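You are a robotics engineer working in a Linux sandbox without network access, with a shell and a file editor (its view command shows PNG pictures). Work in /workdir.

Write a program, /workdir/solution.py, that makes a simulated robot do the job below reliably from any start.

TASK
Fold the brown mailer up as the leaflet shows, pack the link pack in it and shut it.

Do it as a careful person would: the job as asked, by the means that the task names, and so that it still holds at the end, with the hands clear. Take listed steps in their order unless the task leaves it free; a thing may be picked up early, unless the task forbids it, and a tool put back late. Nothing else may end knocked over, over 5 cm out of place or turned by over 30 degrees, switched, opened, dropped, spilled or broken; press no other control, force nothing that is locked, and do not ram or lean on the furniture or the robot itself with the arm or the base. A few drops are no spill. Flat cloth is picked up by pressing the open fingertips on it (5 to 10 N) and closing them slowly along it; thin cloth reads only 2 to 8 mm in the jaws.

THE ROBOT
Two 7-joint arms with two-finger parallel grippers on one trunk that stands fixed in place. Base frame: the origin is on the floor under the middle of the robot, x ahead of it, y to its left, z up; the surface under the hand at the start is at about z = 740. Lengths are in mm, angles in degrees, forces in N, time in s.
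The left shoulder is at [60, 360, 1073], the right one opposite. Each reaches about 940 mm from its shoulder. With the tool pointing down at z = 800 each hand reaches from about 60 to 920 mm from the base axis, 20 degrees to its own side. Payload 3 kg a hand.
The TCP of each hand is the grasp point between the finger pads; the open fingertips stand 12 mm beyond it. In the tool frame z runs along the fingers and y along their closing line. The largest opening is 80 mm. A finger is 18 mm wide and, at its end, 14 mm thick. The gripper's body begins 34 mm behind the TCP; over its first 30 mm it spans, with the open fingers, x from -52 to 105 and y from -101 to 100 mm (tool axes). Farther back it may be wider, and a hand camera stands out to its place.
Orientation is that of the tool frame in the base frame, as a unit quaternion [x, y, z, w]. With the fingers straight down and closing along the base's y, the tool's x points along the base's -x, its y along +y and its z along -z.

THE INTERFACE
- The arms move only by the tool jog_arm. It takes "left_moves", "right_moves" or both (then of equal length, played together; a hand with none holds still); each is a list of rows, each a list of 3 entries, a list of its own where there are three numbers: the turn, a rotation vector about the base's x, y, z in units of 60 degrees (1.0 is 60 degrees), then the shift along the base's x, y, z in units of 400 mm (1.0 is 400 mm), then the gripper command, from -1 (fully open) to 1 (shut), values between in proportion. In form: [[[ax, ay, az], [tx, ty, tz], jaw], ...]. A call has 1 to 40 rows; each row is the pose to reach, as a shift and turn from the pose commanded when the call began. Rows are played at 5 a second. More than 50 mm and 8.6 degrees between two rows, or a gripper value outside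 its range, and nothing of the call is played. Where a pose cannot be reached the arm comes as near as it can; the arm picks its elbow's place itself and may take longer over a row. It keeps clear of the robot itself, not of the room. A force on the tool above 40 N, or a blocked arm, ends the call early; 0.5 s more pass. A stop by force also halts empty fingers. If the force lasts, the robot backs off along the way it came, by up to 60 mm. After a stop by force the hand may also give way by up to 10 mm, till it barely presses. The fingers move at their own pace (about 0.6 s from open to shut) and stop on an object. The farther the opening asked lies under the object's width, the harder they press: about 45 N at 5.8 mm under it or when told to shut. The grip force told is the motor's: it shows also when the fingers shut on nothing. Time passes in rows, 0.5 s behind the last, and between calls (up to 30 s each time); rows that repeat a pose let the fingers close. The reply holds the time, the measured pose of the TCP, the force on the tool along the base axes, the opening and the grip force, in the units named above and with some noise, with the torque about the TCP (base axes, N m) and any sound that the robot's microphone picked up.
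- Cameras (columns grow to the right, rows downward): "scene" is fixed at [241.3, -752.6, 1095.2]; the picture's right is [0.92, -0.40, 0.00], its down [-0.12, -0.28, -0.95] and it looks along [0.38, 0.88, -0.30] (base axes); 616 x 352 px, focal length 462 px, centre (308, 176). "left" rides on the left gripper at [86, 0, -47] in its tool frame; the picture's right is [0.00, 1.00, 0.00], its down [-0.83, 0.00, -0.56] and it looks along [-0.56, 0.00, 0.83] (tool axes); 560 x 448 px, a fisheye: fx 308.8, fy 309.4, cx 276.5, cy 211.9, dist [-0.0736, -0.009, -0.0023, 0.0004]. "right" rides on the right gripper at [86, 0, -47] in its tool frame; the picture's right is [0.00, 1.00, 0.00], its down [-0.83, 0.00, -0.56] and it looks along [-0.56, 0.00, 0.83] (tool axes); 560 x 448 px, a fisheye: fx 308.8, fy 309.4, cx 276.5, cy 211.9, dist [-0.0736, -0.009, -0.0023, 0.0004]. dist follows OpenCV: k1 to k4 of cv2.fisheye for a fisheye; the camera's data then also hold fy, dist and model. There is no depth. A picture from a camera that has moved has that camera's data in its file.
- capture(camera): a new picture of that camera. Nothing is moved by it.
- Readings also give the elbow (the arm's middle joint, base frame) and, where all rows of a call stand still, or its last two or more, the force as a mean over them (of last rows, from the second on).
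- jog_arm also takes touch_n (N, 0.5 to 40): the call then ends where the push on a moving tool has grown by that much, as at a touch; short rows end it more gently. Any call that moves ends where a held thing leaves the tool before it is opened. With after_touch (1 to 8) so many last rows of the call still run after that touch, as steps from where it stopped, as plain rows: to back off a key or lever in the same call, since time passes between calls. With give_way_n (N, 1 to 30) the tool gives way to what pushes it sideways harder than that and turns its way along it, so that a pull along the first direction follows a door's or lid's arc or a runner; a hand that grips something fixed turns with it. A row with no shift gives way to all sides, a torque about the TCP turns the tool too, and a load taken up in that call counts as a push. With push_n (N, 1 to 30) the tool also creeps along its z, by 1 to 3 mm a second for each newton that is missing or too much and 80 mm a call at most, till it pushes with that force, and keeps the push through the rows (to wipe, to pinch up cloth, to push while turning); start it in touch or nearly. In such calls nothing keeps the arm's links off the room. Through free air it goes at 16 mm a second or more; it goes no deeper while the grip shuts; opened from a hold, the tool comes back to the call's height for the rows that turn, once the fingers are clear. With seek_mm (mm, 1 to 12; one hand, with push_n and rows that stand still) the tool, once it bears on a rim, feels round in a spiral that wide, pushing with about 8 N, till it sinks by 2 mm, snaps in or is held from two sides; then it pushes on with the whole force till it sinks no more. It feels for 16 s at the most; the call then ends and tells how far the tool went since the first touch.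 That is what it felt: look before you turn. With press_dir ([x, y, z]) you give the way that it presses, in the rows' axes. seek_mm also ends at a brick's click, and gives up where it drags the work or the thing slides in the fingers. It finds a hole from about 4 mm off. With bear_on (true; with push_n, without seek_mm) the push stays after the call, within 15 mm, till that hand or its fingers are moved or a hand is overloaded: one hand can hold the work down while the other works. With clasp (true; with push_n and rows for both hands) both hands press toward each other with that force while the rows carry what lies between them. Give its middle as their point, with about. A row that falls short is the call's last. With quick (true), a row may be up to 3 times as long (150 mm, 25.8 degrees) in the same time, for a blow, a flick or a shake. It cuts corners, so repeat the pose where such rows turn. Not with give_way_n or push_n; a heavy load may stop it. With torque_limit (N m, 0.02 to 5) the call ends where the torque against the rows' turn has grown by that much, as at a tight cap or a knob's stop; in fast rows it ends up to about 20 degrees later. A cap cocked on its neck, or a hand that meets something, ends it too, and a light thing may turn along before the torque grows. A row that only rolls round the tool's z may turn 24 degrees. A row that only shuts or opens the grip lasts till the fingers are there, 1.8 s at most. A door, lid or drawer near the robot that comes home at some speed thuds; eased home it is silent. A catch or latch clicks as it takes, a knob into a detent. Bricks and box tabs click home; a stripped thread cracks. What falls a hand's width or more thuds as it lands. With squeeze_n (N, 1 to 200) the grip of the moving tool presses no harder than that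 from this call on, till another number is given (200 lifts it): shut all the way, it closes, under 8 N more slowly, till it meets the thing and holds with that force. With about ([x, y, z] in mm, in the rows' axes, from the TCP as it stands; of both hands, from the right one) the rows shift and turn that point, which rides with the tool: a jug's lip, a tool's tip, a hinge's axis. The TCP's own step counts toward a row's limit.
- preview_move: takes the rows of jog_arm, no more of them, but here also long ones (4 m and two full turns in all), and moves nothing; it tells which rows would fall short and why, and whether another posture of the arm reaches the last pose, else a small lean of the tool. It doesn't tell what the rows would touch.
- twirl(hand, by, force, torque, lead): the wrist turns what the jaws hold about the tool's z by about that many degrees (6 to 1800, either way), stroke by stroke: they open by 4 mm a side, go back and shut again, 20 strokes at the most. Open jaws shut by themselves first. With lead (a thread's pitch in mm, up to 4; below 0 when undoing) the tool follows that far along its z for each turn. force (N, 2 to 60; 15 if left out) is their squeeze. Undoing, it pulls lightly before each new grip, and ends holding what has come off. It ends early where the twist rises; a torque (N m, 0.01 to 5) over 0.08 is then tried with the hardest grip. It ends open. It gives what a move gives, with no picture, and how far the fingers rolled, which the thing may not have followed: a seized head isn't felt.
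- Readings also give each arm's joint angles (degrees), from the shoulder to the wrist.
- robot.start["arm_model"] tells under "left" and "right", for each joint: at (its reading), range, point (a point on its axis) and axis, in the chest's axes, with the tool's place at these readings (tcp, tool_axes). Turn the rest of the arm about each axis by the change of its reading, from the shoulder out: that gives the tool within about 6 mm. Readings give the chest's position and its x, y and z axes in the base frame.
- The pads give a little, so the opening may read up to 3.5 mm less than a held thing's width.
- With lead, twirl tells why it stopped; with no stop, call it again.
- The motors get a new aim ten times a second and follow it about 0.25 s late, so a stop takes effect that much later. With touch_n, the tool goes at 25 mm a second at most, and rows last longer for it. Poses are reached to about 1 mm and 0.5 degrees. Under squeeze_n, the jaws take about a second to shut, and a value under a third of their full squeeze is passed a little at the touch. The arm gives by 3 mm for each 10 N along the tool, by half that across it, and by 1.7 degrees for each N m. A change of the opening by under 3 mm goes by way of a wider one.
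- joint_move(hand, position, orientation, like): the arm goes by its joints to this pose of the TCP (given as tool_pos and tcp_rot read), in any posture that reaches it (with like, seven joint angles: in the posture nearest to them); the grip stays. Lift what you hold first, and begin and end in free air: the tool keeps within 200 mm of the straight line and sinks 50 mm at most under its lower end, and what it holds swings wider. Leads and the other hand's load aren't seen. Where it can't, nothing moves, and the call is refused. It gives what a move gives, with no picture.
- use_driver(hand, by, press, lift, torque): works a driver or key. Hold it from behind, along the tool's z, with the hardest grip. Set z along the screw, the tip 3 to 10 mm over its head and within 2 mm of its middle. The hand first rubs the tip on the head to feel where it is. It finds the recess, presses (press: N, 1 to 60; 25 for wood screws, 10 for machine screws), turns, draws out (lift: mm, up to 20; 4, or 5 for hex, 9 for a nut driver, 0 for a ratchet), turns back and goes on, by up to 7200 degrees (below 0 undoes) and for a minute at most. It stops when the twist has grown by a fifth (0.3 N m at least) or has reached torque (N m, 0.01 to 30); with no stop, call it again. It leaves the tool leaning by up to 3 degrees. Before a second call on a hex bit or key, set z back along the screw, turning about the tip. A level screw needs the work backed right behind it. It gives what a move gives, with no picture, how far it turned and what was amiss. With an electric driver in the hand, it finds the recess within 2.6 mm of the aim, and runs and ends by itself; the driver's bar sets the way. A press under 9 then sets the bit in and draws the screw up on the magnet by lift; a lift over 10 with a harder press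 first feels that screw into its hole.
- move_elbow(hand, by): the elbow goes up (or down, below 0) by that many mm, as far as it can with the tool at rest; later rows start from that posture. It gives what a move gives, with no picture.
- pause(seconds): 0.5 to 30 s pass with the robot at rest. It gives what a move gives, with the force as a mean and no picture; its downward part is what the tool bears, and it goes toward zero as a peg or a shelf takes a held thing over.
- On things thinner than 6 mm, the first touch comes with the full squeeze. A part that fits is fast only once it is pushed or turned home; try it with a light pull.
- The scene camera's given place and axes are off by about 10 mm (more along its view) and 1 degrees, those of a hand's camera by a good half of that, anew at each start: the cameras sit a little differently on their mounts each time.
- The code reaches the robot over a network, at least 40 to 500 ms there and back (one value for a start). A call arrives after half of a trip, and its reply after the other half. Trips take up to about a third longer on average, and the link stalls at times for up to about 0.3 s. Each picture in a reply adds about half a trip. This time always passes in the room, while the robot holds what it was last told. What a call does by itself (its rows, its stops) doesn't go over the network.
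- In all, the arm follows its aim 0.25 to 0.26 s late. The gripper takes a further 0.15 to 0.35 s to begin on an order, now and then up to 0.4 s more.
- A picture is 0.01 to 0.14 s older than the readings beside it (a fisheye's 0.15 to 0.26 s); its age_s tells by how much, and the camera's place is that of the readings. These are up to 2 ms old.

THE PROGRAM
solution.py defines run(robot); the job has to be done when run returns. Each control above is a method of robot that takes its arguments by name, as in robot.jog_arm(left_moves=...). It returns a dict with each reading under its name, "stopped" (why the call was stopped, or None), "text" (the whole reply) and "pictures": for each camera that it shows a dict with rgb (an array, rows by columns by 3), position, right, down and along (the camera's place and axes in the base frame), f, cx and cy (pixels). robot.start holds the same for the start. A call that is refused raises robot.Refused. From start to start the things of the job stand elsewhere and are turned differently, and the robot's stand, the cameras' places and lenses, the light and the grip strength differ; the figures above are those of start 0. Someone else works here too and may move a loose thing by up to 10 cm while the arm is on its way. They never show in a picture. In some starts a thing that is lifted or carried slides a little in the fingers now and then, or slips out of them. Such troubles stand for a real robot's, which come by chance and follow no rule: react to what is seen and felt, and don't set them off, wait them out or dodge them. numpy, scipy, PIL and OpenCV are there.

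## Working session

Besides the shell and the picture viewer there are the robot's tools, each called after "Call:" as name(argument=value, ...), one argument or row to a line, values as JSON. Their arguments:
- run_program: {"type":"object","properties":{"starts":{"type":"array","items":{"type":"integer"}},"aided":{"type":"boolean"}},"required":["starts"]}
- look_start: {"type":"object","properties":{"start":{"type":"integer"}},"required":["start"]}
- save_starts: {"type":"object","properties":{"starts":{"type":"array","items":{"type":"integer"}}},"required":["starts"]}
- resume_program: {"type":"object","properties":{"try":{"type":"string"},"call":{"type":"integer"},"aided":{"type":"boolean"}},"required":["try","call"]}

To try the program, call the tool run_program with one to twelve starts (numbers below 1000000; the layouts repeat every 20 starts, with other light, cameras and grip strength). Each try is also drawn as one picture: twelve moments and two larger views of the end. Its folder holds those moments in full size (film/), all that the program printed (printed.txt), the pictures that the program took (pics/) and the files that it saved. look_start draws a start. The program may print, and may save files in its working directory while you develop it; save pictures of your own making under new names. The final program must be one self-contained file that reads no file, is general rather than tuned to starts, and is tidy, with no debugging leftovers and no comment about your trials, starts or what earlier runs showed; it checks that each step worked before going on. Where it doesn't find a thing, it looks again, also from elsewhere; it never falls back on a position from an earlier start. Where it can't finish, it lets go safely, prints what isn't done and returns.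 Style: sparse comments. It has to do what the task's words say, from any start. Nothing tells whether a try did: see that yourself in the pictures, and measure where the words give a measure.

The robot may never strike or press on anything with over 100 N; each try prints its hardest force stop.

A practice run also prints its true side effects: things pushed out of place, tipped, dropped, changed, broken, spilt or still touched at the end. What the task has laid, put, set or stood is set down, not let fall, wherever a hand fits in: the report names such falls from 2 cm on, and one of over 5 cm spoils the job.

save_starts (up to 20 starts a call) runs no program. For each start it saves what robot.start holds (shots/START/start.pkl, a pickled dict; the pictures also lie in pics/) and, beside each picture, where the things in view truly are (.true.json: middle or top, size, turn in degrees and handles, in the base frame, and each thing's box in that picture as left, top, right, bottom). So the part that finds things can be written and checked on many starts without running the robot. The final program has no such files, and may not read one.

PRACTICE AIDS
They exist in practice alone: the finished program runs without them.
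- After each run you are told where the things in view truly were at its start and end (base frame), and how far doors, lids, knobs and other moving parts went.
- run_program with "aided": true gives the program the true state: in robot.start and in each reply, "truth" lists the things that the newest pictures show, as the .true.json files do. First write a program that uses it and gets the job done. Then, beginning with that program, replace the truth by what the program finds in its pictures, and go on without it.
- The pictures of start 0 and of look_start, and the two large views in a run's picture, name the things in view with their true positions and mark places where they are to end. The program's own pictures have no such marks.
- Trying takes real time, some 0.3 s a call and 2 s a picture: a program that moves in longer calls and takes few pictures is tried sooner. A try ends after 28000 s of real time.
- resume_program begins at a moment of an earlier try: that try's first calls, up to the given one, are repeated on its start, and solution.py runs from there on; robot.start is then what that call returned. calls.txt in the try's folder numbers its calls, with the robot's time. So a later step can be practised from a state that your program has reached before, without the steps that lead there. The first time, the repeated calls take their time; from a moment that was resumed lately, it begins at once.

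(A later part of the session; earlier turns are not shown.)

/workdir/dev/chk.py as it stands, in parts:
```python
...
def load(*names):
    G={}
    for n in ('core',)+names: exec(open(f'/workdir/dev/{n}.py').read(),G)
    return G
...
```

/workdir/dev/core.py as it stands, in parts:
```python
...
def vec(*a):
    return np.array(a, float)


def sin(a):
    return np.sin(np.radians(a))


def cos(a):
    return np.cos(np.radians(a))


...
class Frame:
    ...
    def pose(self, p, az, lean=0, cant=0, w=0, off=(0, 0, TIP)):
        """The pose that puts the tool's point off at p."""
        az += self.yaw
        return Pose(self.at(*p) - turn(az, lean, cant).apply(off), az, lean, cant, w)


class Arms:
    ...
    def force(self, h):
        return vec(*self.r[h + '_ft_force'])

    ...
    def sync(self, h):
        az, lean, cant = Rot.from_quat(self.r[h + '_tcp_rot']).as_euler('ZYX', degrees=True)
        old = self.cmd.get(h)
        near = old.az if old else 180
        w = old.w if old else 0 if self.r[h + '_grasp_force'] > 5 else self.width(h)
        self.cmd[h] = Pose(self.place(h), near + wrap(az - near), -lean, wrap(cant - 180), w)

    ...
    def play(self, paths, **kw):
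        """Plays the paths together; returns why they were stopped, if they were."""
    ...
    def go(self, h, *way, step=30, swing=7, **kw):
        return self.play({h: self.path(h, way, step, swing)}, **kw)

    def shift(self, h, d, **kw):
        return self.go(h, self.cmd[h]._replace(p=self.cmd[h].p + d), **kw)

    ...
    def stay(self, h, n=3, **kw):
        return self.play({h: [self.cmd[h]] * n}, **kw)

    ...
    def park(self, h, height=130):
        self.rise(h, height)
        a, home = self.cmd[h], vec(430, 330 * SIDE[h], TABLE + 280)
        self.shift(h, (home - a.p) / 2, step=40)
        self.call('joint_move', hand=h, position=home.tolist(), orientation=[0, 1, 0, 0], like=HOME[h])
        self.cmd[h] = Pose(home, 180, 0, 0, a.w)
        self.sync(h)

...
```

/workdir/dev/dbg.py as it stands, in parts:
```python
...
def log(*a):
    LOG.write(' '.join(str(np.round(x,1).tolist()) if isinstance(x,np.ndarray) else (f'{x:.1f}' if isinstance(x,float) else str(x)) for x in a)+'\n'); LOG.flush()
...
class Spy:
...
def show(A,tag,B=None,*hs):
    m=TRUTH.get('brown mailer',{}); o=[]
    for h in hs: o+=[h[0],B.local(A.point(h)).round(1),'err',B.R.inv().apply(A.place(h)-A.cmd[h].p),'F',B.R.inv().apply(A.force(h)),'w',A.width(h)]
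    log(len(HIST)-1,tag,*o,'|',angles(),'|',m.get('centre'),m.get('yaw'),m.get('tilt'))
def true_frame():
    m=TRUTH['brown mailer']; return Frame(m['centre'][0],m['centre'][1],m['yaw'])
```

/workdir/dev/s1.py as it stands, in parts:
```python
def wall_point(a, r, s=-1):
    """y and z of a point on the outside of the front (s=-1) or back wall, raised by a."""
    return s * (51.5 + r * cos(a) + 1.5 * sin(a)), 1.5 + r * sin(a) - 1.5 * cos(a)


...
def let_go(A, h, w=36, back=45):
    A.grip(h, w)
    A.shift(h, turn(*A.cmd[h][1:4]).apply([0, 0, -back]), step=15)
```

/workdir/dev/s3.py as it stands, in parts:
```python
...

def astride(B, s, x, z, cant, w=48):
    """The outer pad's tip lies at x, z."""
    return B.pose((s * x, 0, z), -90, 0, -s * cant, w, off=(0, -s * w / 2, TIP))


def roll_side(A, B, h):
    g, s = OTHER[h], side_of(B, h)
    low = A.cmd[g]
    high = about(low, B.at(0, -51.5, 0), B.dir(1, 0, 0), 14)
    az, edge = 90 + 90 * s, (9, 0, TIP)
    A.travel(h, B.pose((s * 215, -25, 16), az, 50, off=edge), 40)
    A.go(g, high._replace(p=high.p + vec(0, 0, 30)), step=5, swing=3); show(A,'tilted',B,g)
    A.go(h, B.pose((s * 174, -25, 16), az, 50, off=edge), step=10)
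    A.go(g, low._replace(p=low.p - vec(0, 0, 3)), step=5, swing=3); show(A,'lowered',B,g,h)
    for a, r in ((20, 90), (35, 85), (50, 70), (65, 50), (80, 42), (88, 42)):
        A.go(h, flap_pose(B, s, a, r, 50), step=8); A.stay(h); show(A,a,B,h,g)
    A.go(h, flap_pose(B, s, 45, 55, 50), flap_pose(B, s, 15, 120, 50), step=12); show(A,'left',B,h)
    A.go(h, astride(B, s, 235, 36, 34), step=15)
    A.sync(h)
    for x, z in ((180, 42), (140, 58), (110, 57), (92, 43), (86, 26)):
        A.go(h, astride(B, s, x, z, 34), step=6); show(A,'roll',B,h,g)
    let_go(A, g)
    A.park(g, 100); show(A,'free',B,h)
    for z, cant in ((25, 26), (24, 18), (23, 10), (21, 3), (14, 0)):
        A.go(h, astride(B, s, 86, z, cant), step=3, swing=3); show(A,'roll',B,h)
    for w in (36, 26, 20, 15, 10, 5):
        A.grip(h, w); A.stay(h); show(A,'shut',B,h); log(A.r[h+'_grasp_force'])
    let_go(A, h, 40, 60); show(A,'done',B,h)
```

```bash
cd /workdir; ./lg | sed -E 's/err \[[^]]*\] //g; s/lfe=-2 //' | cut -c1-230; ./clr - 15
```

```text
4 pinch l [0.4, -54.1, 22.4] F [0.2, 0.2, -0.5] w 2.7 | fw=79 rfe=-2 | [468.0, -109.0, 742.0] -149.0 0
5 carried l [1.2, -54.1, 22.4] F [0.1, -1.0, 0.7] w 2.7 | fw=79 rfe=-2 | [467.0, -91.0, 742.0] -180.0 0
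9 tilted l [-0.0, -62.5, 68.3] F [-0.4, 0.8, -0.3] w 2.7 | fw=50 rfe=-2 | [467.0, -91.0, 787.0] -180.0 5
[467.0, -310.0, 770.0]
11 lowered l [0.1, -53.8, 22.4] F [1.1, -2.9, 2.2] w 2.7 r [1.8, 239.6, 8.8] F [1.1, 0.6, -0.1] w 0.1 | bw=2 fw=82 l=2 rfe=-2 | [467.0, -92.0, 744.0] 180.0 3
13 free l [0.6, -62.9, 66.2] F [-0.7, 0.3, 0.3] w 35.6 r [1.8, 239.5, 8.6] F [-0.6, -0.1, -0.8] w 0.1 | bw=2 fw=77 l=2 rfe=-2 | [467.0, -91.0, 744.0] 180.0 3
[466.0, -310.0, 761.0]
18 hold l [0.5, -14.9, 2.6] F [5.7, -6.7, 20.0] w 59.5 r [2.1, 239.5, 8.9] F [-0.6, 0.5, -0.2] w 0.1 | bw=4 fw=77 l=3 rfe=-2 | [467.0, -89.0, 741.0] 180.0 0
19 1 r [2.8, 192.3, 114.1] F [-0.2, 1.9, -0.3] w 0.1 | bw=31 fw=77 l=13 rfe=-2 tf=3 | [468.0, -89.0, 741.0] 180.0 0
20 u r [2.6, 200.8, 26.6] F [-0.1, 0.4, -0.2] w 0.1 | bw=16 fw=77 l=3 rfe=-2 tf=2 | [468.0, -89.0, 741.0] 180.0 0
21 2 r [2.2, 85.7, 150.4] F [0.3, 0.7, -0.2] w 0.1 | bw=72 fw=77 l=10 rfe=-2 tf=2 | [468.0, -89.0, 741.0] 180.0 0
22 u r [2.9, 156.1, 40.6] F [-0.5, 0.6, 0.3] w 0.1 | bw=31 fw=77 rfe=-2 tf=2 | [468.0, -89.0, 741.0] 180.0 0
26 hold l [163.6, -0.5, 4.3] F [2.3, -9.1, 26.2] w 56.1 r [2.8, 156.2, 40.7] F [-1.3, -0.2, 0.4] w 0.1 | bw=31 fw=77 rfe=-2 | [468.0, -89.0, 742.0] 180.0 0
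27 3 r [4.0, 34.0, 113.1] F [0.4, 1.0, -0.3] w 0.1 | bw=97 fw=77 l=7 rfe=-2 | [468.0, -89.0, 747.0] 180.0 2
28 4 r [2.3, 25.6, 31.2] F [-1.5, 2.4, 5.3] w 0.1 | bw=134 fw=77 rfe=-2 | [468.0, -89.0, 741.0] 180.0 0
30 5 r [2.1, 21.7, 26.5] F [2.0, 6.7, 15.6] w 0.1 | bw=144 fw=77 lbe=-15 rbe=-15 rfe=-2 | [468.0, -89.0, 741.0] 180.0 0
38 back done | bw=77 fw=77 lbe=-2 rbe=-2 rfe=-2 | [468.0, -89.0, 742.0] -180.0 0
42 pinch l [-45.7, -56.5, 25.3] F [-0.8, 0.3, -0.2] w 2.5 | bw=76 fw=79 lbe=-2 rbe=-2 rfe=-2 | [468.0, -89.0, 742.0] -180.0 0
43 carried l [-50.2, -57.5, 25.6] F [-1.1, 0.4, 0.3] w 2.5 | bw=74 fw=79 lbe=-2 rbe=-2 rfe=-2 | [467.0, -86.0, 742.0] -90.0 0
46 ear r [119.7, 83.5, 34.6] F [0.8, -0.3, 1.4] w 31.9 | bw=73 fw=79 lbe=-2 rbe=7 rfe=-2 | [465.0, -86.0, 742.0] -90.0 0
47 ear r [114.5, 63.4, 34.4] F [1.3, 0.9, -0.1] w 31.9 | bw=87 fw=79 lbe=-2 rbe=27 rfe=-2 | [465.0, -86.0, 742.0] -90.0 0
48 ear r [101.0, 50.5, 34.8] F [1.2, -0.4, 0.7] w 32.1 | bw=87 fw=79 lbe=-2 rbe=54 rfe=-2 | [466.0, -86.0, 742.0] -90.0 0
49 ear r [87.3, 47.1, 35.1] F [1.2, -0.0, 0.9] w 32.1 | bw=85 fw=79 lbe=-2 rbe=76 rfe=-2 | [466.0, -86.0, 742.0] -90.0 0
50 ear r [82.7, 60.2, 34.8] F [1.3, -0.5, 0.1] w 32.2 | bw=74 fw=79 lbe=-2 rbe=85 rfe=-2 | [466.0, -85.0, 742.0] -90.0 0
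51 ear r [67.8, 59.6, 34.6] F [0.6, 0.1, -0.5] w 32.2 | bw=74 fw=79 lbe=-2 rbe=122 rfe=-2 | [466.0, -85.0, 742.0] -89.0 0
53 squeezed r [68.1, 59.8, 35.6] F [0.4, -1.7, 2.8] w 9.4 | bw=75 fw=79 lbe=-2 rbe=156 rfe=-2 | [466.0, -85.0, 742.0] -90.0 0
55 out r [151.6, 57.4, 34.3] F [0.2, -0.3, 0.1] w 32.1 | bw=73 fw=79 lbe=-2 rbe=86 rfe=-2 | [466.0, -86.0, 742.0] -90.0 0
57 ear r [119.9, -83.4, 33.7] F [0.2, -0.7, 0.8] w 32.0 | bw=72 fw=79 lbe=-2 rbe=86 rfe=10 | [466.0, -86.0, 742.0] -90.0 0
58 ear r [114.0, -63.4, 34.2] F [0.6, -0.2, 0.0] w 32.1 | bw=72 fw=79 lbe=-2 rbe=86 rfe=36 | [466.0, -85.0, 742.0] -90.0 0
59 ear r [101.4, -50.4, 34.7] F [0.5, -0.3, 1.1] w 32.2 | bw=72 fw=79 lbe=-2 rbe=86 rfe=60 | [466.0, -85.0, 742.0] -90.0 0
60 ear r [87.8, -46.0, 34.6] F [0.3, 0.4, 0.7] w 32.3 | bw=72 fw=79 lbe=-2 rbe=86 rfe=79 | [466.0, -86.0, 742.0] -90.0 0
61 ear r [81.7, -53.7, 33.7] F [0.0, 0.8, 0.4] w 32.3 | bw=72 fw=79 lbe=-2 rbe=86 rfe=88 | [465.0, -86.0, 742.0] -90.0 0
62 ear r [67.6, -53.5, 33.9] F [0.7, 0.3, 0.0] w 32.3 | bw=72 fw=79 lbe=-2 rbe=86 rfe=120 | [466.0, -86.0, 742.0] -90.0 0
64 squeezed r [67.7, -54.6, 33.8] F [0.4, -2.8, 0.0] w 9.3 | bw=72 fw=79 lbe=-2 rbe=86 rfe=152 | [468.0, -84.0, 742.0] -89.0 0
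66 out r [151.7, -56.9, 34.0] F [0.1, 0.7, -1.0] w 32.5 | bw=72 fw=79 lbe=-2 rbe=86 rfe=84 | [466.0, -86.0, 742.0] -90.0 0
67 end | bw=72 fw=79 lbe=-2 rbe=86 rfe=84 | [466.0, -86.0, 742.0] -90.0 0
70 tilted l [-45.4, -61.7, 54.6] F [-0.4, -0.3, -0.1] w 2.5 | bw=71 fw=55 lbe=-2 rbe=86 rfe=84 | [465.0, -86.0, 763.0] -90.0 10
72 lowered l [-45.4, -55.4, 25.3] F [-0.6, 1.0, 4.3] w 2.5 r [180.7, -27.0, 9.4] F [-0.2, -0.1, -0.2] w 0.2 | bw=71 fw=79 lbe=-2 rbe=86 rfe=84 riw=4 row=9 rwt=4 | [467.0, -86.0, 742.0] -90.0 0
74 20 r [172.1, -26.7, 23.6] F [2.8, -0.4, 0.6] w 0.2 l [-45.6, -55.5, 25.2] F [-1.2, 1.3, 5.2] w 2.5 | bw=71 fw=79 lbe=-2 rbe=86 rfe=84 riw=10 row=12 rwt=10 | [467.0, -86.0, 741.0] -90.0 0
76 35 r [158.8, -26.7, 42.0] F [1.1, 0.7, -1.1] w 0.2 l [-45.8, -55.5, 25.2] F [-1.3, -0.6, 4.9] w 2.5 | bw=71 fw=79 lbe=-2 rbe=86 rfe=84 riw=7 row=28 rwt=9 | [467.0, -85.0, 742.0] -90.0 0
78 50 r [136.7, -26.8, 49.8] F [0.3, 0.6, -0.6] w 0.2 l [-45.8, -55.5, 25.2] F [-1.7, 0.4, 5.5] w 2.5 | bw=71 fw=79 lbe=-2 rbe=86 rfe=84 riw=5 row=46 rwt=7 | [467.0, -85.0, 742.0] -90.0 0
80 65 r [113.2, -27.0, 43.6] F [2.0, 0.3, -0.9] w 0.2 l [-45.9, -55.6, 25.2] F [-1.2, 0.0, 5.2] w 2.5 | bw=71 fw=79 lbe=-2 rbe=86 rfe=84 riw=2 row=64 rwt=3 | [467.0, -85.0, 742.0] -90.0 0
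82 80 r [99.5, -26.1, 42.7] F [1.4, -0.7, -0.4] w 0.2 l [-45.9, -55.6, 25.2] F [-1.8, -0.1, 5.9] w 2.5 | bw=71 fw=79 lbe=-2 rbe=86 rfe=86 row=79 | [467.0, -85.0, 742.0] -90.0 0
84 88 r [93.0, -26.7, 44.0] F [0.9, 0.5, -0.8] w 0.2 l [-45.8, -55.6, 25.2] F [-2.8, -0.2, 5.3] w 2.5 | bw=71 fw=79 lbe=-2 rbe=88 rfe=89 row=87 | [467.0, -85.0, 742.0] -90.0 0
85 left r [201.3, -27.9, 23.8] F [-0.3, -0.9, 0.1] w 0.2 | bw=71 fw=79 lbe=-2 rbe=86 rfe=84 row=44 | [466.0, -86.0, 742.0] -90.0 0
87 roll r [160.4, 1.0, 54.3] F [0.7, -0.2, -0.8] w 48.3 l [-45.7, -55.8, 25.1] F [-0.6, 0.3, 7.4] w 2.5 | bw=71 fw=79 lbe=-2 rbe=86 rfe=84 row=59 | [466.0, -86.0, 742.0] -90.0 0
88 roll r [120.3, 0.1, 70.4] F [-0.1, 0.1, -0.6] w 48.3 l [-45.6, -55.8, 25.1] F [-0.9, 0.2, 5.0] w 2.5 | bw=71 fw=79 lbe=-2 rbe=87 rfe=88 riw=3 row=85 rwt=4 | [466.0, -86.0, 742.0] -90.0 0
89 roll r [90.3, 0.3, 69.1] F [2.3, -0.3, 0.3] w 47.9 l [-45.6, -55.7, 25.1] F [-1.6, -0.7, 4.9] w 2.5 | bw=71 fw=79 lbe=-2 rbe=101 rfe=110 riw=12 row=94 rwt=15 | [467.0, -86.0, 742.0] -90.0 0
90 roll r [72.7, 0.7, 55.8] F [2.8, -0.5, 2.1] w 48.0 l [-45.6, -55.7, 25.0] F [0.2, 1.2, 5.8] w 2.5 | bw=71 fw=79 lbe=-2 rbe=104 rfe=120 riw=13 row=95 rwt=40 | [467.0, -85.0, 741.0] -89.0 0
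91 roll r [64.6, 1.7, 39.4] F [0.8, -0.1, 3.7] w 48.3 l [-45.6, -55.7, 25.0] F [-1.4, -0.4, 6.3] w 2.5 | bw=72 fw=79 lbe=-2 rbe=110 rfe=118 riw=24 row=94 rwt=62 | [467.0, -85.0, 741.0] -89.0 0
96 free r [64.6, 1.5, 39.8] F [0.5, -0.5, 1.6] w 48.4 | bw=72 fw=78 lbe=-2 rbe=108 rfe=101 riw=21 row=92 rwt=66 | [467.0, -85.0, 741.0] -90.0 0
97 roll r [64.4, 1.4, 36.2] F [0.7, -0.9, 4.3] w 48.4 | bw=72 fw=78 lbe=-2 rbe=110 rfe=109 riw=37 row=94 rwt=61 | [467.0, -85.0, 741.0] -90.0 0
98 roll r [62.1, 1.3, 32.1] F [0.5, 0.3, 4.6] w 48.4 | bw=72 fw=78 lbe=-2 rbe=108 rfe=111 riw=54 row=94 rwt=55 | [467.0, -85.0, 741.0] -90.0 0
99 roll r [61.9, 1.7, 28.1] F [-0.5, -0.4, 2.4] w 48.4 | bw=71 fw=78 lbe=-2 rbe=102 rfe=102 riw=67 row=93 rwt=52 | [467.0, -85.0, 741.0] -90.0 0
100 roll r [61.9, 1.0, 22.5] F [0.5, 0.2, 2.1] w 48.4 | bw=71 fw=78 lbe=-2 rbe=98 rfe=95 riw=77 row=91 rwt=51 | [467.0, -85.0, 741.0] -90.0 0
101 roll r [61.6, 1.0, 13.0] F [-0.6, 0.0, 0.2] w 48.1 | bw=71 fw=77 lbe=-2 rbe=86 rfe=86 riw=53 row=77 rwt=45 | [469.0, -80.0, 741.0] -91.0 0
103 shut r [61.6, 1.1, 13.2] F [-0.5, 0.0, 1.1] w 36.3 | bw=71 fw=77 lbe=-2 rbe=86 rfe=84 riw=55 row=69 rwt=49 | [468.0, -69.0, 741.0] -90.0 0
0.1
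105 shut r [61.8, 1.1, 13.0] F [0.5, 0.4, 0.4] w 29.4 | bw=72 fw=77 lbe=-2 rbe=76 rfe=83 riw=85 row=57 rwt=30 | [467.0, -61.0, 743.0] -90.0 1
13.0
107 shut r [61.5, 0.9, 12.5] F [0.5, 0.3, -0.6] w 26.7 | bw=72 fw=77 lbe=-2 rbe=77 rfe=83 riw=107 row=60 rwt=7 | [467.0, -59.0, 747.0] -90.0 3
24.2
109 shut r [61.4, 0.8, 12.1] F [0.4, 0.4, 0.0] w 26.6 | bw=72 fw=77 lbe=-2 rbe=77 rfe=83 riw=107 row=60 rwt=7 | [467.0, -59.0, 747.0] -90.0 2
30.9
111 shut r [61.4, 0.8, 12.1] F [-0.4, -0.5, 0.4] w 26.6 | bw=72 fw=77 lbe=-2 rbe=77 rfe=83 riw=107 row=60 rwt=7 | [467.0, -59.0, 746.0] -90.0 2
30.3
113 shut r [61.4, 0.8, 12.1] F [-0.2, -0.5, 0.0] w 26.6 | bw=72 fw=77 lbe=-2 rbe=77 rfe=83 riw=107 row=59 rwt=7 | [467.0, -59.0, 746.0] -90.0 2
30.4
115 done r [61.6, 1.3, 72.6] F [-0.4, 0.8, 0.0] w 40.3 | bw=72 fw=77 lbe=-2 rbe=77 rfe=83 riw=63 row=54 rwt=26 | [468.0, -58.0, 741.0] -90.0 0
26.5:R:body-tuck flap -25.6; 26.5:R:body-lid 2.8; 26.5:R:bbox-tuck flap -15.8; 26.5:R:bbox-lid -5.9; 26.5:R:l7-tuck flap 4.6; 27.5:R:cam-tuck flap 4.1; 27.5:R:cam-lid 2.0; 54:R:body-right lid wing 6.7; 62:R:bbox-right wall top 5.3; 65.5:R:bbox-right inner wall 2.3; 69:R:bbox-t:table 3.7; 101:R:body-right wall top 4.4; 110:R:body-right inner wall -0.3
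```

```bash
cd /workdir; grep -n " 6[6-9] \| 70 " runs/034_start16/calls.txt | head -3; sed -n 90,97p runs/034_start16/calls.txt; python3 - <<'E'
s=open('dev/s3.py').read()
s=s.replace("def astride(B, s, x, z, cant, w=48):","def astride(B, s, x, z, cant, w=30):")
i=s.index("    A.go(h, astride(B, s, 235")
s=s[:i]+"""    A.go(h, astride(B, s, 235, 32, 34), step=15)
    A.sync(h)
    for x, z in ((175, 36), (135, 56), (105, 62), (92, 52), (86, 37)):
        A.go(h, astride(B, s, x, z, 34), step=6); show(A,'roll',B,h,g)
    let_go(A, g)
    A.park(g, 100); show(A,'free',B,h)
    for z, cant in ((34, 24), (33, 12), (32, 0)):
        A.go(h, astride(B, s, 85.5, z, cant), step=3, swing=3); show(A,'roll',B,h)
    for w, z in ((25, 28), (20, 24), (15, 21), (10, 19), (5, 17)):
        A.play({h: [astride(B, s, 85.5, z, 0, w)] * 3}, squeeze_n=20); show(A,'shut',B,h); log(A.r[h+'_grasp_force'])
    A.shift(h, vec(0, 0, -6), step=1); show(A,'down',B,h)
    let_go(A, h, 40, 60); show(A,'done',B,h)
"""
open('dev/s3.py','w').write(s)
E
cat > dev/e17.py <<'E'
def run(robot):
    A=Arms(Spy(robot)); A.robot.capture(camera='scene')
    roll_side(A,true_frame(),'right'); A.robot.capture(camera='scene'); A.robot.capture(camera='right')
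E
./mk core dbg s1 s2 s3 e17
```

```text
90 204.3 s jog_arm
91 205.6 s jog_arm
92 207.6 s jog_arm
93 207.8 s capture
94 209.1 s jog_arm
95 211.4 s jog_arm
96 213.5 s jog_arm
97 215.2 s jog_arm
```

Call:
resume_program(
  try="034_start16",
  call=92,
  aided=true,
)

```text
start 16: the program ran to its end; ended at 277 s after 43 calls; force stops 0; side effects: none; picture: runs/035_start16/film.png
truly, at the start (base frame, mm): brown mailer middle [464.0, -106.0, 741.0], turned -148.0 degrees; link pack middle [446.0, 184.0, 755.0], turned -1.0 degrees; brown mailer inside top [466.0, -109.0, 743.0], turned -148.0 degrees; brown mailer right lid wing middle [468.0, -281.0, 741.0], turned to 0.0 degrees (shut 90.0, open 0.0); brown mailer tuck flap middle [580.0, -293.0, 741.0], turned to -0.0 degrees (shut 90.0, open 0.0); brown mailer lid middle [543.0, -233.0, 741.0], turned to -0.0 degrees (shut 90.0, open 0.0); brown mailer right back ear middle [416.0, -222.0, 741.0], turned to 0.0 degrees (shut 90.0, open 0.0); brown mailer back wall middle [504.0, -170.0, 741.0], turned to -0.0 degrees (shut 90.0, open 0.0); brown mailer left lid wing middle [619.0, -187.0, 741.0], turned to 0.0 degrees (shut 90.0, open 0.0); brown mailer right outer wall middle [373.0, -162.0, 741.0], turned to -0.0 degrees (shut 90.0, open 0.0); brown mailer right wall top middle [350.0, -177.0, 741.0], turned to -0.0 degrees (shut 90.0, open 0.0); brown mailer left back ear middle [590.0, -115.0, 741.0], turned to 0.0 degrees (shut 90.0, open 0.0); brown mailer right inner wall middle [327.0, -191.0, 741.0], turned to 0.0 degrees (shut 90.0, open 0.0); brown mailer left front ear middle [512.0, 11.0, 741.0], turned to -0.0 degrees (shut 90.0, open 0.0); brown mailer left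 outer wall middle [556.0, -49.0, 741.0], turned to -0.0 degrees (shut 90.0, open 0.0); brown mailer right front ear middle [339.0, -96.0, 741.0], turned to -0.0 degrees (shut 90.0, open 0.0)
truly, at the end (base frame, mm): brown mailer middle [468.0, -91.0, 741.0], turned -90.0 degrees; link pack middle [446.0, 184.0, 755.0], turned -1.0 degrees; brown mailer inside top [472.0, -91.0, 743.0], turned -90.0 degrees; brown mailer right inner wall middle [468.0, -178.0, 796.0], turned to 65.0 degrees (shut 90.0, open 0.0); brown mailer right wall top middle [468.0, -200.0, 785.0], turned to 38.9 degrees (shut 90.0, open 0.0); brown mailer right outer wall middle [468.0, -187.0, 762.0], turned to 55.9 degrees (shut 90.0, open 0.0); brown mailer right back ear middle [505.0, -172.0, 769.0], turned to 85.5 degrees (shut 90.0, open 0.0); brown mailer right front ear middle [432.0, -172.0, 769.0], turned to 85.3 degrees (shut 90.0, open 0.0); brown mailer right lid wing middle [547.0, -180.0, 837.0], turned to 0.1 degrees (shut 90.0, open 0.0); brown mailer lid middle [547.0, -91.0, 836.0], turned to -0.3 degrees (shut 90.0, open 0.0); brown mailer back wall middle [526.0, -91.0, 765.0], turned to 74.2 degrees (shut 90.0, open 0.0); brown mailer front wall middle [411.0, -91.0, 764.0], turned to 74.9 degrees (shut 90.0, open 0.0); brown mailer tuck flap middle [566.0, -91.0, 903.0], turned to 1.0 degrees (shut 90.0, open 0.0); brown mailer left lid wing middle [547.0, -1.0, 837.0], turned to 0.0 degrees (shut 90.0, open 0.0); brown mailer left back ear middle [526.0, 11.0, 763.0], turned to -0.5 degrees (shut 90.0, open 0.0); brown mailer left front ear middle [410.0, 11.0, 763.0], turned to -2.4 degrees (shut 90.0, open 0.0)
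truly, parts that move: brown mailer right lid wing turns from 90 (shut) to 0 (open) degrees: 0 at the start, 0 to 0.1 on the way, 0.1 at the end; brown mailer tuck flap turns from 90 (shut) to 0 (open) degrees: -0 at the start, -0 to 3.2 on the way, 1 at the end; brown mailer lid turns from 90 (shut) to 0 (open) degrees: -0 at the start, -0.4 to 13 on the way, -0.3 at the end; brown mailer right back ear turns from 90 (shut) to 0 (open) degrees: 0 at the start, -12.3 to 169.7 on the way, 85.5 at the end; brown mailer back wall turns from 90 (shut) to 0 (open) degrees: -0 at the start, -0 to 142.6 on the way, 74.2 at the end; brown mailer left lid wing turns from 90 (shut) to 0 (open) degrees: 0 at the start, 0 to 0.1 on the way, 0 at the end; brown mailer right outer wall turns from 90 (shut) to 0 (open) degrees: -0 at the start, -0.8 to 97.2 on the way, 55.9 at the end; brown mailer right wall top turns from 90 (shut) to 0 (open) degrees: -0 at the start, -0.7 to 68.7 on the way, 38.9 at the end
```

```bash
cd /workdir; ./lg | sed -E 's/err \[[^]]*\] //g; s/lfe=-2 //' | cut -c1-230; ./clr - 15
```

```text
4 tilted l [-46.6, -61.2, 55.1] F [-0.3, 1.5, -0.9] w 2.8 | bw=71 fw=55 rbe=94 rfe=85 | [467.0, -85.0, 764.0] -89.0 10
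6 lowered l [-46.2, -55.2, 25.1] F [-1.6, -1.4, 3.7] w 2.8 r [181.2, -26.4, 9.9] F [0.4, 0.6, -0.1] w 0.0 | bw=70 fw=79 rbe=94 rfe=85 riw=4 row=9 rwt=4 | [468.0, -85.0, 742.0] -89.0 0
8 20 r [172.2, -25.8, 23.5] F [2.9, -0.5, 0.3] w 0.0 l [-46.5, -55.2, 25.0] F [-2.4, 0.5, 2.7] w 2.8 | bw=70 fw=79 rbe=94 rfe=85 riw=9 row=13 rwt=10 | [468.0, -84.0, 741.0] -89.0 0
10 35 r [159.0, -26.0, 41.8] F [1.2, -0.8, 0.2] w 0.0 l [-46.5, -55.3, 25.0] F [-1.7, -0.4, 2.7] w 2.8 | bw=70 fw=79 rbe=94 rfe=85 riw=7 row=28 rwt=9 | [468.0, -85.0, 742.0] -89.0 0
12 50 r [137.0, -26.3, 49.3] F [1.1, -0.5, -0.4] w 0.0 l [-46.5, -55.3, 25.2] F [-0.8, -0.1, 3.0] w 2.8 | bw=70 fw=79 rbe=94 rfe=85 riw=5 row=46 rwt=7 | [468.0, -85.0, 742.0] -89.0 0
14 65 r [113.5, -25.9, 44.3] F [1.3, 0.2, -1.1] w 0.0 l [-46.8, -55.1, 25.4] F [-0.6, 0.9, 3.8] w 2.8 | bw=70 fw=79 rbe=94 rfe=85 riw=2 row=64 rwt=3 | [468.0, -84.0, 742.0] -89.0 0
16 80 r [101.3, -25.7, 47.7] F [3.7, -1.3, 14.8] w 0.0 l [-46.7, -55.2, 25.2] F [-0.3, 0.6, 3.4] w 2.8 | bw=70 fw=79 rbe=94 rfe=86 riw=2 row=77 | [468.0, -84.0, 741.0] -89.0 0
18 88 r [93.1, -25.8, 44.5] F [1.5, -0.4, -0.8] w 0.0 l [-46.8, -55.2, 25.2] F [-2.3, 0.9, 3.0] w 2.8 | bw=70 fw=79 rbe=94 rfe=88 row=86 | [468.0, -84.0, 741.0] -89.0 0
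19 left r [201.2, -27.4, 23.8] F [-0.2, 0.1, 0.1] w 0.0 | bw=70 fw=79 rbe=94 rfe=85 row=44 | [468.0, -84.0, 742.0] -89.0 0
21 roll r [166.8, 1.1, 46.6] F [6.9, -2.8, 8.3] w 30.1 l [-46.9, -55.5, 25.2] F [-1.4, -0.2, 4.2] w 2.8 | bw=70 fw=79 rbe=94 rfe=85 row=48 | [468.0, -84.0, 741.0] -89.0 0
22 roll r [122.6, 0.1, 63.9] F [0.2, -1.5, -0.8] w 30.2 l [-47.1, -55.5, 25.1] F [-1.3, 0.8, 2.5] w 2.8 | bw=70 fw=79 rbe=94 rfe=86 riw=2 row=78 rwt=2 | [468.0, -84.0, 742.0] -89.0 0
23 roll r [93.1, 0.5, 69.2] F [1.4, 0.1, -1.3] w 29.6 l [-47.1, -55.5, 25.3] F [-2.2, -0.4, 3.8] w 2.8 | bw=70 fw=79 rbe=99 rfe=106 riw=7 row=93 rwt=9 | [468.0, -84.0, 742.0] -89.0 0
24 roll r [79.1, 0.9, 59.7] F [1.0, 0.3, 3.2] w 30.1 l [-46.9, -55.5, 25.1] F [-1.8, -0.3, 4.3] w 2.8 | bw=70 fw=79 rbe=99 rfe=107 riw=13 row=93 rwt=30 | [468.0, -84.0, 741.0] -89.0 0
25 roll r [72.5, 1.3, 47.4] F [1.3, 1.0, 3.6] w 30.2 l [-46.9, -55.5, 25.1] F [-1.8, 0.5, 3.8] w 2.8 | bw=71 fw=79 rbe=108 rfe=107 riw=13 row=93 rwt=63 | [468.0, -84.0, 741.0] -89.0 0
30 free r [72.4, 0.9, 46.7] F [1.5, 0.4, 4.6] w 30.3 | bw=71 fw=78 rbe=111 rfe=105 riw=8 row=93 rwt=69 | [468.0, -84.0, 741.0] -89.0 0
31 roll r [70.9, 1.1, 43.5] F [0.6, -2.0, 10.9] w 30.6 | bw=72 fw=77 rbe=116 rfe=125 riw=34 row=96 rwt=62 | [468.0, -84.0, 741.0] -89.0 0
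32 roll r [70.1, 2.6, 44.2] F [0.7, -4.2, 21.7] w 30.6 | bw=73 fw=76 rbe=116 rfe=125 riw=48 row=97 rwt=55 | [468.0, -84.0, 741.0] -89.0 0
33 roll r [67.4, 3.8, 42.4] F [-2.2, 0.7, 26.2] w 30.2 | bw=72 fw=75 rbe=115 rfe=118 riw=73 row=97 rwt=42 | [468.0, -84.0, 741.0] -89.0 0
34 shut r [66.7, 4.0, 41.3] F [-7.9, -0.5, 30.3] w 26.4 | bw=73 fw=74 rbe=113 rfe=114 riw=80 row=97 rwt=40 | [468.0, -84.0, 741.0] -89.0 0
4.9
35 shut r [72.7, 2.6, 31.9] F [-1.2, -0.8, 19.8] w 22.0 | bw=72 fw=72 rbe=94 rfe=94 riw=107 row=91 rwt=38 | [468.0, -85.0, 741.0] -89.0 0
9.0
36 shut r [74.7, 2.9, 31.2] F [-1.9, -2.1, 25.6] w 20.9 | bw=72 fw=73 rbe=89 rfe=89 riw=109 row=89 rwt=40 | [468.0, -85.0, 741.0] -89.0 0
17.2
37 shut r [75.3, 2.8, 30.5] F [-7.2, -1.5, 29.0] w 20.2 | bw=73 fw=73 rbe=89 rfe=89 riw=110 row=89 rwt=41 | [468.0, -85.0, 741.0] -89.0 0
17.9
38 shut r [75.7, 2.9, 30.0] F [-9.9, -3.3, 30.4] w 19.8 | bw=73 fw=74 rbe=89 rfe=89 riw=110 row=89 rwt=42 | [468.0, -85.0, 741.0] -89.0 0
16.5
39 down r [75.8, 3.7, 25.9] F [-10.2, -2.5, 34.1] w 19.3 | bw=74 fw=74 rbe=89 rfe=89 riw=112 row=89 rwt=45 | [468.0, -86.0, 741.0] -89.0 0
41 done r [82.5, 0.2, 69.7] F [0.2, -0.2, -0.2] w 39.9 | bw=74 fw=75 rbe=86 rfe=85 riw=65 row=56 rwt=39 | [468.0, -91.0, 741.0] -90.0 0
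3:R:bbox-t:table 4.3
```

```bash
cd /workdir; cat view | head -30; ls runs/035_start16/film runs/035_start16/pics; python3 - <<'E'
import pickle,json
H=pickle.load(open('/workdir/runs/035_start16/hist.pkl','rb'))
for t in H[37]['truth']:
    if any(k in t['name'] for k in ('right inner','right wall top','right outer','right front','right back')): print({k:v for k,v in t.items() if k not in('box',)})
print(H[37]['right_tool_pos'],H[37]['right_tcp_rot'],H[37]['right_wrist_torque'],H[37]['right_ft_force'])
E
```

```text
#!/usr/bin/env python3
# view RUN|- calls 'az,el;az,el' cols [scale]
import sys,glob; sys.path.insert(0,'/workdir/dev')
from model import *
run=sorted(glob.glob('/workdir/runs/*'))[-1] if sys.argv[1]=='-' else glob.glob('/workdir/runs/'+sys.argv[1]+'*')[0]
H=pickle.load(open(run+'/hist.pkl','rb')); want=[int(x)%len(H) for x in sys.argv[2].split(',')]; ang={}; out=[]
for i,r in enumerate(H):
    if i in want:
        S=from_hist(r,ang); c=S.T['c:base'][1]+(0,0,45)
        print(i,'LR',S.dists('L','R',60)[:2],[d for d in S.dists(('L','R'),'c',3)])
        for v in sys.argv[3].split(';'): out.append(S.draw(*eval(v),c=c,scale=float(sys.argv[5]) if len(sys.argv)>5 else 1.3,W=400,H=320,text=str(i)))
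    else: ang.update({t['name'].replace('brown mailer ',''):t['now'] for t in r.get('truth',[]) if 'now' in t})
grid(out,int(sys.argv[4]))
runs/035_start16/film:
00_58s.png
01_72s.png
02_89s.png
03_99s.png
04_116s.png
05_139s.png
06_158s.png
07_191s.png
08_206s.png
09_229s.png
10_273s.png
11_277s.png

runs/035_start16/pics:
122_scene.json
122_scene.png
168_scene.json
168_scene.png
169_right.json
169_right.png
{'name': 'brown mailer right inner wall', 'centre': [469.0, -153.0, 774.0], 'handles': [[469.0, -145.0, 761.0]], 'moves': 'turns', 'axis': [-1.0, -0.03, 0.0], 'pivot': [470.0, -165.0, 795.0], 'now': 110.1, 'shut_open': [90.0, 0.0]}
{'name': 'brown mailer right wall top', 'centre': [470.0, -167.0, 792.0], 'moves': 'turns', 'axis': [-1.0, -0.03, 0.0], 'pivot': [470.0, -169.0, 789.0], 'now': 41.1, 'shut_open': [90.0, 0.0]}
{'name': 'brown mailer right outer wall', 'centre': [470.0, -169.0, 766.0], 'moves': 'turns', 'axis': [-1.0, -0.03, 0.0], 'pivot': [470.0, -168.0, 741.0], 'now': 89.1, 'shut_open': [90.0, 0.0]}
{'name': 'brown mailer right back ear', 'centre': [507.0, -164.0, 770.0], 'handles': [[489.0, -165.0, 771.0]], 'moves': 'turns', 'axis': [-0.29, -0.01, -0.96], 'pivot': [529.0, -164.0, 765.0], 'now': 89.1, 'shut_open': [90.0, 0.0]}
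{'name': 'brown mailer right front ear', 'centre': [433.0, -166.0, 769.0], 'handles': [[451.0, -166.0, 771.0]], 'moves': 'turns', 'axis': [-0.29, -0.01, 0.96], 'pivot': [411.0, -166.0, 765.0], 'now': 89.1, 'shut_open': [90.0, 0.0]}
[471.0, -160.5, 782.8] [-0.009, 1.0, 0.01, 0.003] [0.36, 0.06, 0.13] [-1.6, 7.2, 29.0]
```

```bash
cd /workdir; python3 - <<'E'
import pickle,json
for run in ('034_start16','032_start16'):
    H=pickle.load(open(f'/workdir/runs/{run}/hist.pkl','rb'))
    o=[]
    for i,r in enumerate(H):
        T={t['name'].replace('brown mailer ',''):t for t in r.get('truth',[])}
        if 'back wall' in T and (26<i<70 if run[2]=='4' else 44<i<70): o.append(f"{i}:{r['time']:.0f}s {T['back wall']['now']}/{T.get('lid',{}).get('now')}/{T.get('front wall',{}).get('now')}")
    print(run,' | '.join(o))
E
```

```text
034_start16 27:130s 96.6/6.7/76.7 | 28:133s 134.2/0.5/76.7 | 29:135s 141.1/0.5/76.7 | 30:137s 143.9/0.5/76.7 | 31:140s 77.4/1.4/76.7 | 32:141s 77.4/1.4/76.7 | 33:142s 77.4/1.4/76.7 | 34:144s 77.4/1.4/76.7 | 35:146s 77.4/1.4/76.7 | 36:148s 77.3/1.3/76.7 | 37:150s 77.3/1.3/76.7 | 38:152s 77.3/1.3/76.7 | 39:152s 77.3/1.3/76.7 | 40:159s 77.3/1.3/76.7 | 41:161s 77.3/1.3/76.7 | 42:162s 76.5/1.1/78.7 | 43:167s 74.3/0.8/79.0 | 44:172s 73.4/None/78.9 | 45:174s 73.3/0.8/78.9 | 46:176s 73.4/0.8/79.1 | 47:177s 86.6/None/79.2 | 48:179s 86.7/None/79.0 | 49:180s 85.2/0.8/78.8 | 50:182s 74.1/0.8/78.7 | 51:183s 73.6/0.8/78.7 | 52:184s 75.1/-0.2/78.8 | 53:186s 75.1/-0.2/78.8 | 54:187s 74.4/-0.2/78.7 | 55:189s 72.7/None/78.8 | 56:193s 72.6/None/78.8 | 57:195s 72.5/None/79.2 | 58:196s 72.5/None/79.3 | 59:198s 72.5/None/79.3 | 60:199s 72.4/None/79.3 | 61:200s 72.4/None/79.1 | 62:202s 72.3/None/78.8 | 63:203s 71.8/None/78.7 | 64:204s 71.8/None/78.7 | 65:206s 71.8/None/78.9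 | 66:208s 71.8/None/78.9 | 67:208s 71.8/None/78.9 | 68:209s 71.8/None/79.0 | 69:211s 71.7/-0.2/79.0
032_start16 45:148s 134.7/0.8/76.7 | 46:150s 134.7/0.8/76.7 | 47:150s 137.7/0.8/76.7 | 48:152s 139.0/0.8/76.7 | 49:153s 141.0/0.8/76.7 | 50:154s 142.4/0.8/76.7 | 51:157s 81.4/1.1/76.7 | 52:158s 81.4/1.1/76.7 | 53:160s 81.4/1.1/76.7 | 54:161s 81.4/1.1/76.7 | 55:164s 81.4/1.1/76.7 | 56:165s 81.3/1.1/76.7 | 57:167s 81.3/1.1/76.7 | 58:170s 81.3/1.1/76.7 | 59:170s 81.3/1.1/76.7 | 60:178s 81.3/1.1/76.7 | 61:179s 81.3/1.1/76.7 | 62:180s 80.5/0.9/79.2 | 63:185s 79.5/0.9/79.0 | 64:190s 78.6/None/78.9 | 65:191s 78.5/0.9/78.9 | 66:196s 92.8/-0.5/80.6 | 67:198s 92.8/-0.5/80.6 | 68:200s 74.6/None/78.7 | 69:202s 74.6/-0.4/78.8
```

```bash
cd /workdir
cat > dev/e18.py <<'E'
def run(robot):
    A=Arms(Spy(robot)); A.robot.capture(camera='scene'); B=true_frame()
    def under(a, r, lean):
        y, z = wall_point(a, r, 1)
        off = 9 * abs(sin(a + lean))
        return B.pose((0, y + off * sin(a), z - off * cos(a)), -90, lean)
    for a in (145,150,155,160,165,170,175,180):
        st=A.go('right', under(a, 41, 50), step=1); A.stay('right'); show(A,a,B,'right')
        if st or np.linalg.norm(A.force('right'))>32: break
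    for a in (150,135,120,110,100,90,80,70):
        A.go('right', under(a, 42 if a>115 else 44, 50 if a>115 else 65), step=1.5); A.stay('right'); show(A,a,B,'right')
    A.robot.capture(camera='scene')
E
./mk core dbg s1 s2 s3 e18
```

```text
(no output)
```

Call:
resume_program(
  try="034_start16",
  call=54,
  aided=true,
)

```text
start 16: the program ran to its end; ended at 181 s after 32 calls; force stops 2, the hardest at 40 N; side effects: mailer right inner is still touched; picture: runs/036_start16/film.png
truly, at the start (base frame, mm): brown mailer middle [464.0, -106.0, 741.0], turned -148.0 degrees; link pack middle [446.0, 184.0, 755.0], turned -1.0 degrees; brown mailer inside top [466.0, -109.0, 743.0], turned -148.0 degrees; brown mailer right lid wing middle [468.0, -281.0, 741.0], turned to 0.0 degrees (shut 90.0, open 0.0); brown mailer tuck flap middle [580.0, -293.0, 741.0], turned to -0.0 degrees (shut 90.0, open 0.0); brown mailer lid middle [543.0, -233.0, 741.0], turned to -0.0 degrees (shut 90.0, open 0.0); brown mailer right back ear middle [416.0, -222.0, 741.0], turned to 0.0 degrees (shut 90.0, open 0.0); brown mailer back wall middle [504.0, -170.0, 741.0], turned to -0.0 degrees (shut 90.0, open 0.0); brown mailer left lid wing middle [619.0, -187.0, 741.0], turned to 0.0 degrees (shut 90.0, open 0.0); brown mailer right outer wall middle [373.0, -162.0, 741.0], turned to -0.0 degrees (shut 90.0, open 0.0); brown mailer right wall top middle [350.0, -177.0, 741.0], turned to -0.0 degrees (shut 90.0, open 0.0); brown mailer left back ear middle [590.0, -115.0, 741.0], turned to 0.0 degrees (shut 90.0, open 0.0); brown mailer right inner wall middle [327.0, -191.0, 741.0], turned to 0.0 degrees (shut 90.0, open 0.0); brown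 mailer left front ear middle [512.0, 11.0, 741.0], turned to -0.0 degrees (shut 90.0, open 0.0); brown mailer left outer wall middle [556.0, -49.0, 741.0], turned to -0.0 degrees (shut 90.0, open 0.0); brown mailer right front ear middle [339.0, -96.0, 741.0], turned to -0.0 degrees (shut 90.0, open 0.0)
truly, at the end (base frame, mm): brown mailer middle [468.0, -76.0, 741.0], turned -179.0 degrees; link pack middle [446.0, 184.0, 755.0], turned -1.0 degrees; brown mailer inside top [468.0, -80.0, 743.0], turned -179.0 degrees; brown mailer right inner wall middle [307.0, -78.0, 741.0], turned to 0.0 degrees (shut 90.0, open 0.0); brown mailer right wall top middle [333.0, -77.0, 741.0], turned to -0.0 degrees (shut 90.0, open 0.0); brown mailer back wall middle [469.0, -126.0, 766.0], turned to 93.9 degrees (shut 90.0, open 0.0); brown mailer right outer wall middle [361.0, -77.0, 742.0], turned to 0.0 degrees (shut 90.0, open 0.0); brown mailer lid middle [469.0, -120.0, 839.0], turned to 0.2 degrees (shut 90.0, open 0.0); brown mailer right back ear middle [371.0, -139.0, 765.0], turned to -33.8 degrees (shut 90.0, open 0.0); brown mailer right front ear middle [365.0, -17.0, 763.0], turned to -2.5 degrees (shut 90.0, open 0.0); brown mailer left back ear middle [567.0, -137.0, 765.0], turned to -33.7 degrees (shut 90.0, open 0.0); brown mailer right lid wing middle [380.0, -121.0, 840.0], turned to 0.1 degrees (shut 90.0, open 0.0); brown mailer left lid wing middle [558.0, -119.0, 840.0], turned to 0.0 degrees (shut 90.0, open 0.0); brown mailer tuck flap middle [468.0, -115.0, 909.0], turned to 1.1 degrees (shut 90.0, open 0.0); brown mailer left outer wall middle [576.0, -74.0, 742.0], turned to 0.3 degrees (shut 90.0, open 0.0); brown mailer front wall middle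 [467.0, -16.0, 764.0], turned to 70.5 degrees (shut 90.0, open 0.0)
truly, parts that move: brown mailer right lid wing turns from 90 (shut) to 0 (open) degrees: 0 at the start, 0 to 0.1 on the way, 0.1 at the end; brown mailer tuck flap turns from 90 (shut) to 0 (open) degrees: -0 at the start, -0 to 3.2 on the way, 1.1 at the end; brown mailer lid turns from 90 (shut) to 0 (open) degrees: -0 at the start, -2.3 to 13 on the way, 0.2 at the end; brown mailer right back ear turns from 90 (shut) to 0 (open) degrees: 0 at the start, -64.9 to 0.3 on the way, -33.8 at the end; brown mailer back wall turns from 90 (shut) to 0 (open) degrees: -0 at the start, -0 to 159 on the way, 93.9 at the end; brown mailer left lid wing turns from 90 (shut) to 0 (open) degrees: 0 at the start, 0 to 0.1 on the way, 0 at the end; brown mailer right outer wall turns from 90 (shut) to 0 (open) degrees: -0 at the start, -0 to 0.5 on the way, 0 at the end; brown mailer right wall top turns from 90 (shut) to 0 (open) degrees: -0 at the start, -0.4 to 1.2 on the way, -0 at the end
```

```bash
cd /workdir; ./lg | sed -E 's/lfe=-2 //' | cut -c1-230; ./clr - 15
```

```text
3 145 r [1.7, 23.4, 28.2] err [1.7, 3.3, 0.1] F [3.2, 8.1, 5.0] w 0.0 | bw=140 fw=77 lbe=-8 rbe=-8 rfe=-2 | [467.0, -86.0, 741.0] 180.0 0
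5 150 r [1.7, 22.4, 27.3] err [1.7, 4.1, 1.4] F [4.6, 6.5, 9.0] w 0.0 | bw=143 fw=77 lbe=-14 rbe=-14 rfe=-2 | [467.0, -86.0, 741.0] -180.0 0
7 155 r [1.8, 21.1, 25.6] err [1.8, 4.5, 2.1] F [6.2, 8.8, 12.7] w 0.0 | bw=146 fw=77 lbe=-22 rbe=-22 rfe=-2 | [467.0, -86.0, 741.0] -180.0 0
9 160 r [1.5, 19.9, 24.2] err [1.5, 4.9, 3.1] F [8.4, 11.9, 17.4] w 0.0 | bw=150 fw=77 lbe=-31 rbe=-31 rfe=-2 | [467.0, -86.0, 741.0] -180.0 0
11 165 r [1.4, 18.6, 22.0] err [1.4, 5.0, 3.5] F [9.0, 13.1, 18.5] w 0.0 | bw=154 fw=77 lbe=-46 rbe=-46 rfe=-2 | [467.0, -86.0, 741.0] -180.0 0
  STOP 13 stopped in row 1 (right hand): the force on the tool passed its limit at 40 N (the readings are from after the stop); the commande
13 170 r [0.9, 18.6, 21.2] err [0.0, 0.0, 0.0] F [-1.6, -0.4, 1.6] w 6.7 | bw=156 fw=71 lbe=-61 rbe=-61 rfe=-2 | [467.0, -86.0, 741.0] -180.0 0
  STOP 14 stopped in row 9 (right hand): the force on the tool passed its limit at 40 N (the readings are from after the stop); the commande
15 175 r [0.3, 18.2, 20.6] err [0.0, 0.0, 0.0] F [1.4, 1.8, 6.8] w 0.3 | bw=158 fw=70 lbe=-64 rbe=-64 rfe=-2 | [467.0, -86.0, 741.0] -180.0 0
17 150 r [-0.5, 18.2, 26.0] err [-0.5, 0.8, -0.5] F [0.2, 0.9, -0.2] w 0.0 | bw=146 fw=70 lbe=-36 rbe=-36 rfe=-2 | [468.0, -83.0, 741.0] -180.0 0
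19 135 r [-0.9, 23.3, 31.9] err [-0.9, -0.1, -0.9] F [0.7, 0.7, 1.7] w 0.1 | bw=129 fw=70 lbe=-34 rbe=-34 rfe=-2 | [468.0, -82.0, 741.0] -179.0 0
21 120 r [-0.2, 32.1, 38.2] err [-0.2, -1.1, -1.2] F [-0.6, 0.2, 1.1] w 0.0 | bw=113 fw=70 lbe=-34 rbe=-34 rfe=-2 | [468.0, -79.0, 741.0] -179.0 0
23 110 r [-0.1, 38.8, 41.9] err [-0.0, 0.2, -1.7] F [1.1, 0.0, 0.0] w 0.0 | bw=98 fw=70 lbe=-34 rbe=-34 rfe=-2 | [468.0, -76.0, 741.0] -179.0 0
25 100 r [-0.2, 46.8, 44.5] err [-0.1, -0.9, -1.0] F [0.1, 0.1, 0.5] w 0.0 | bw=94 fw=70 lbe=-34 rbe=-34 rfe=-2 | [468.0, -76.0, 741.0] -179.0 0
27 90 r [0.2, 55.8, 44.0] err [0.2, -1.1, -1.5] F [1.3, 0.0, 1.3] w 0.0 | bw=94 fw=70 lbe=-34 rbe=-34 rfe=-2 | [468.0, -76.0, 741.0] -179.0 0
29 80 r [-0.2, 65.2, 42.1] err [-0.1, -0.5, -1.6] F [0.5, -0.2, -0.5] w 0.0 | bw=94 fw=70 lbe=-34 rbe=-34 rfe=-2 | [468.0, -76.0, 741.0] -179.0 0
31 70 r [-0.2, 73.7, 39.3] err [-0.2, -0.3, -0.9] F [0.3, -0.2, 0.3] w 0.0 | bw=94 fw=70 lbe=-34 rbe=-34 rfe=-2 | [468.0, -76.0, 741.0] -179.0 0
12:R:body-right back ear 0.1; 14:R:body-left back ear 2.0
```

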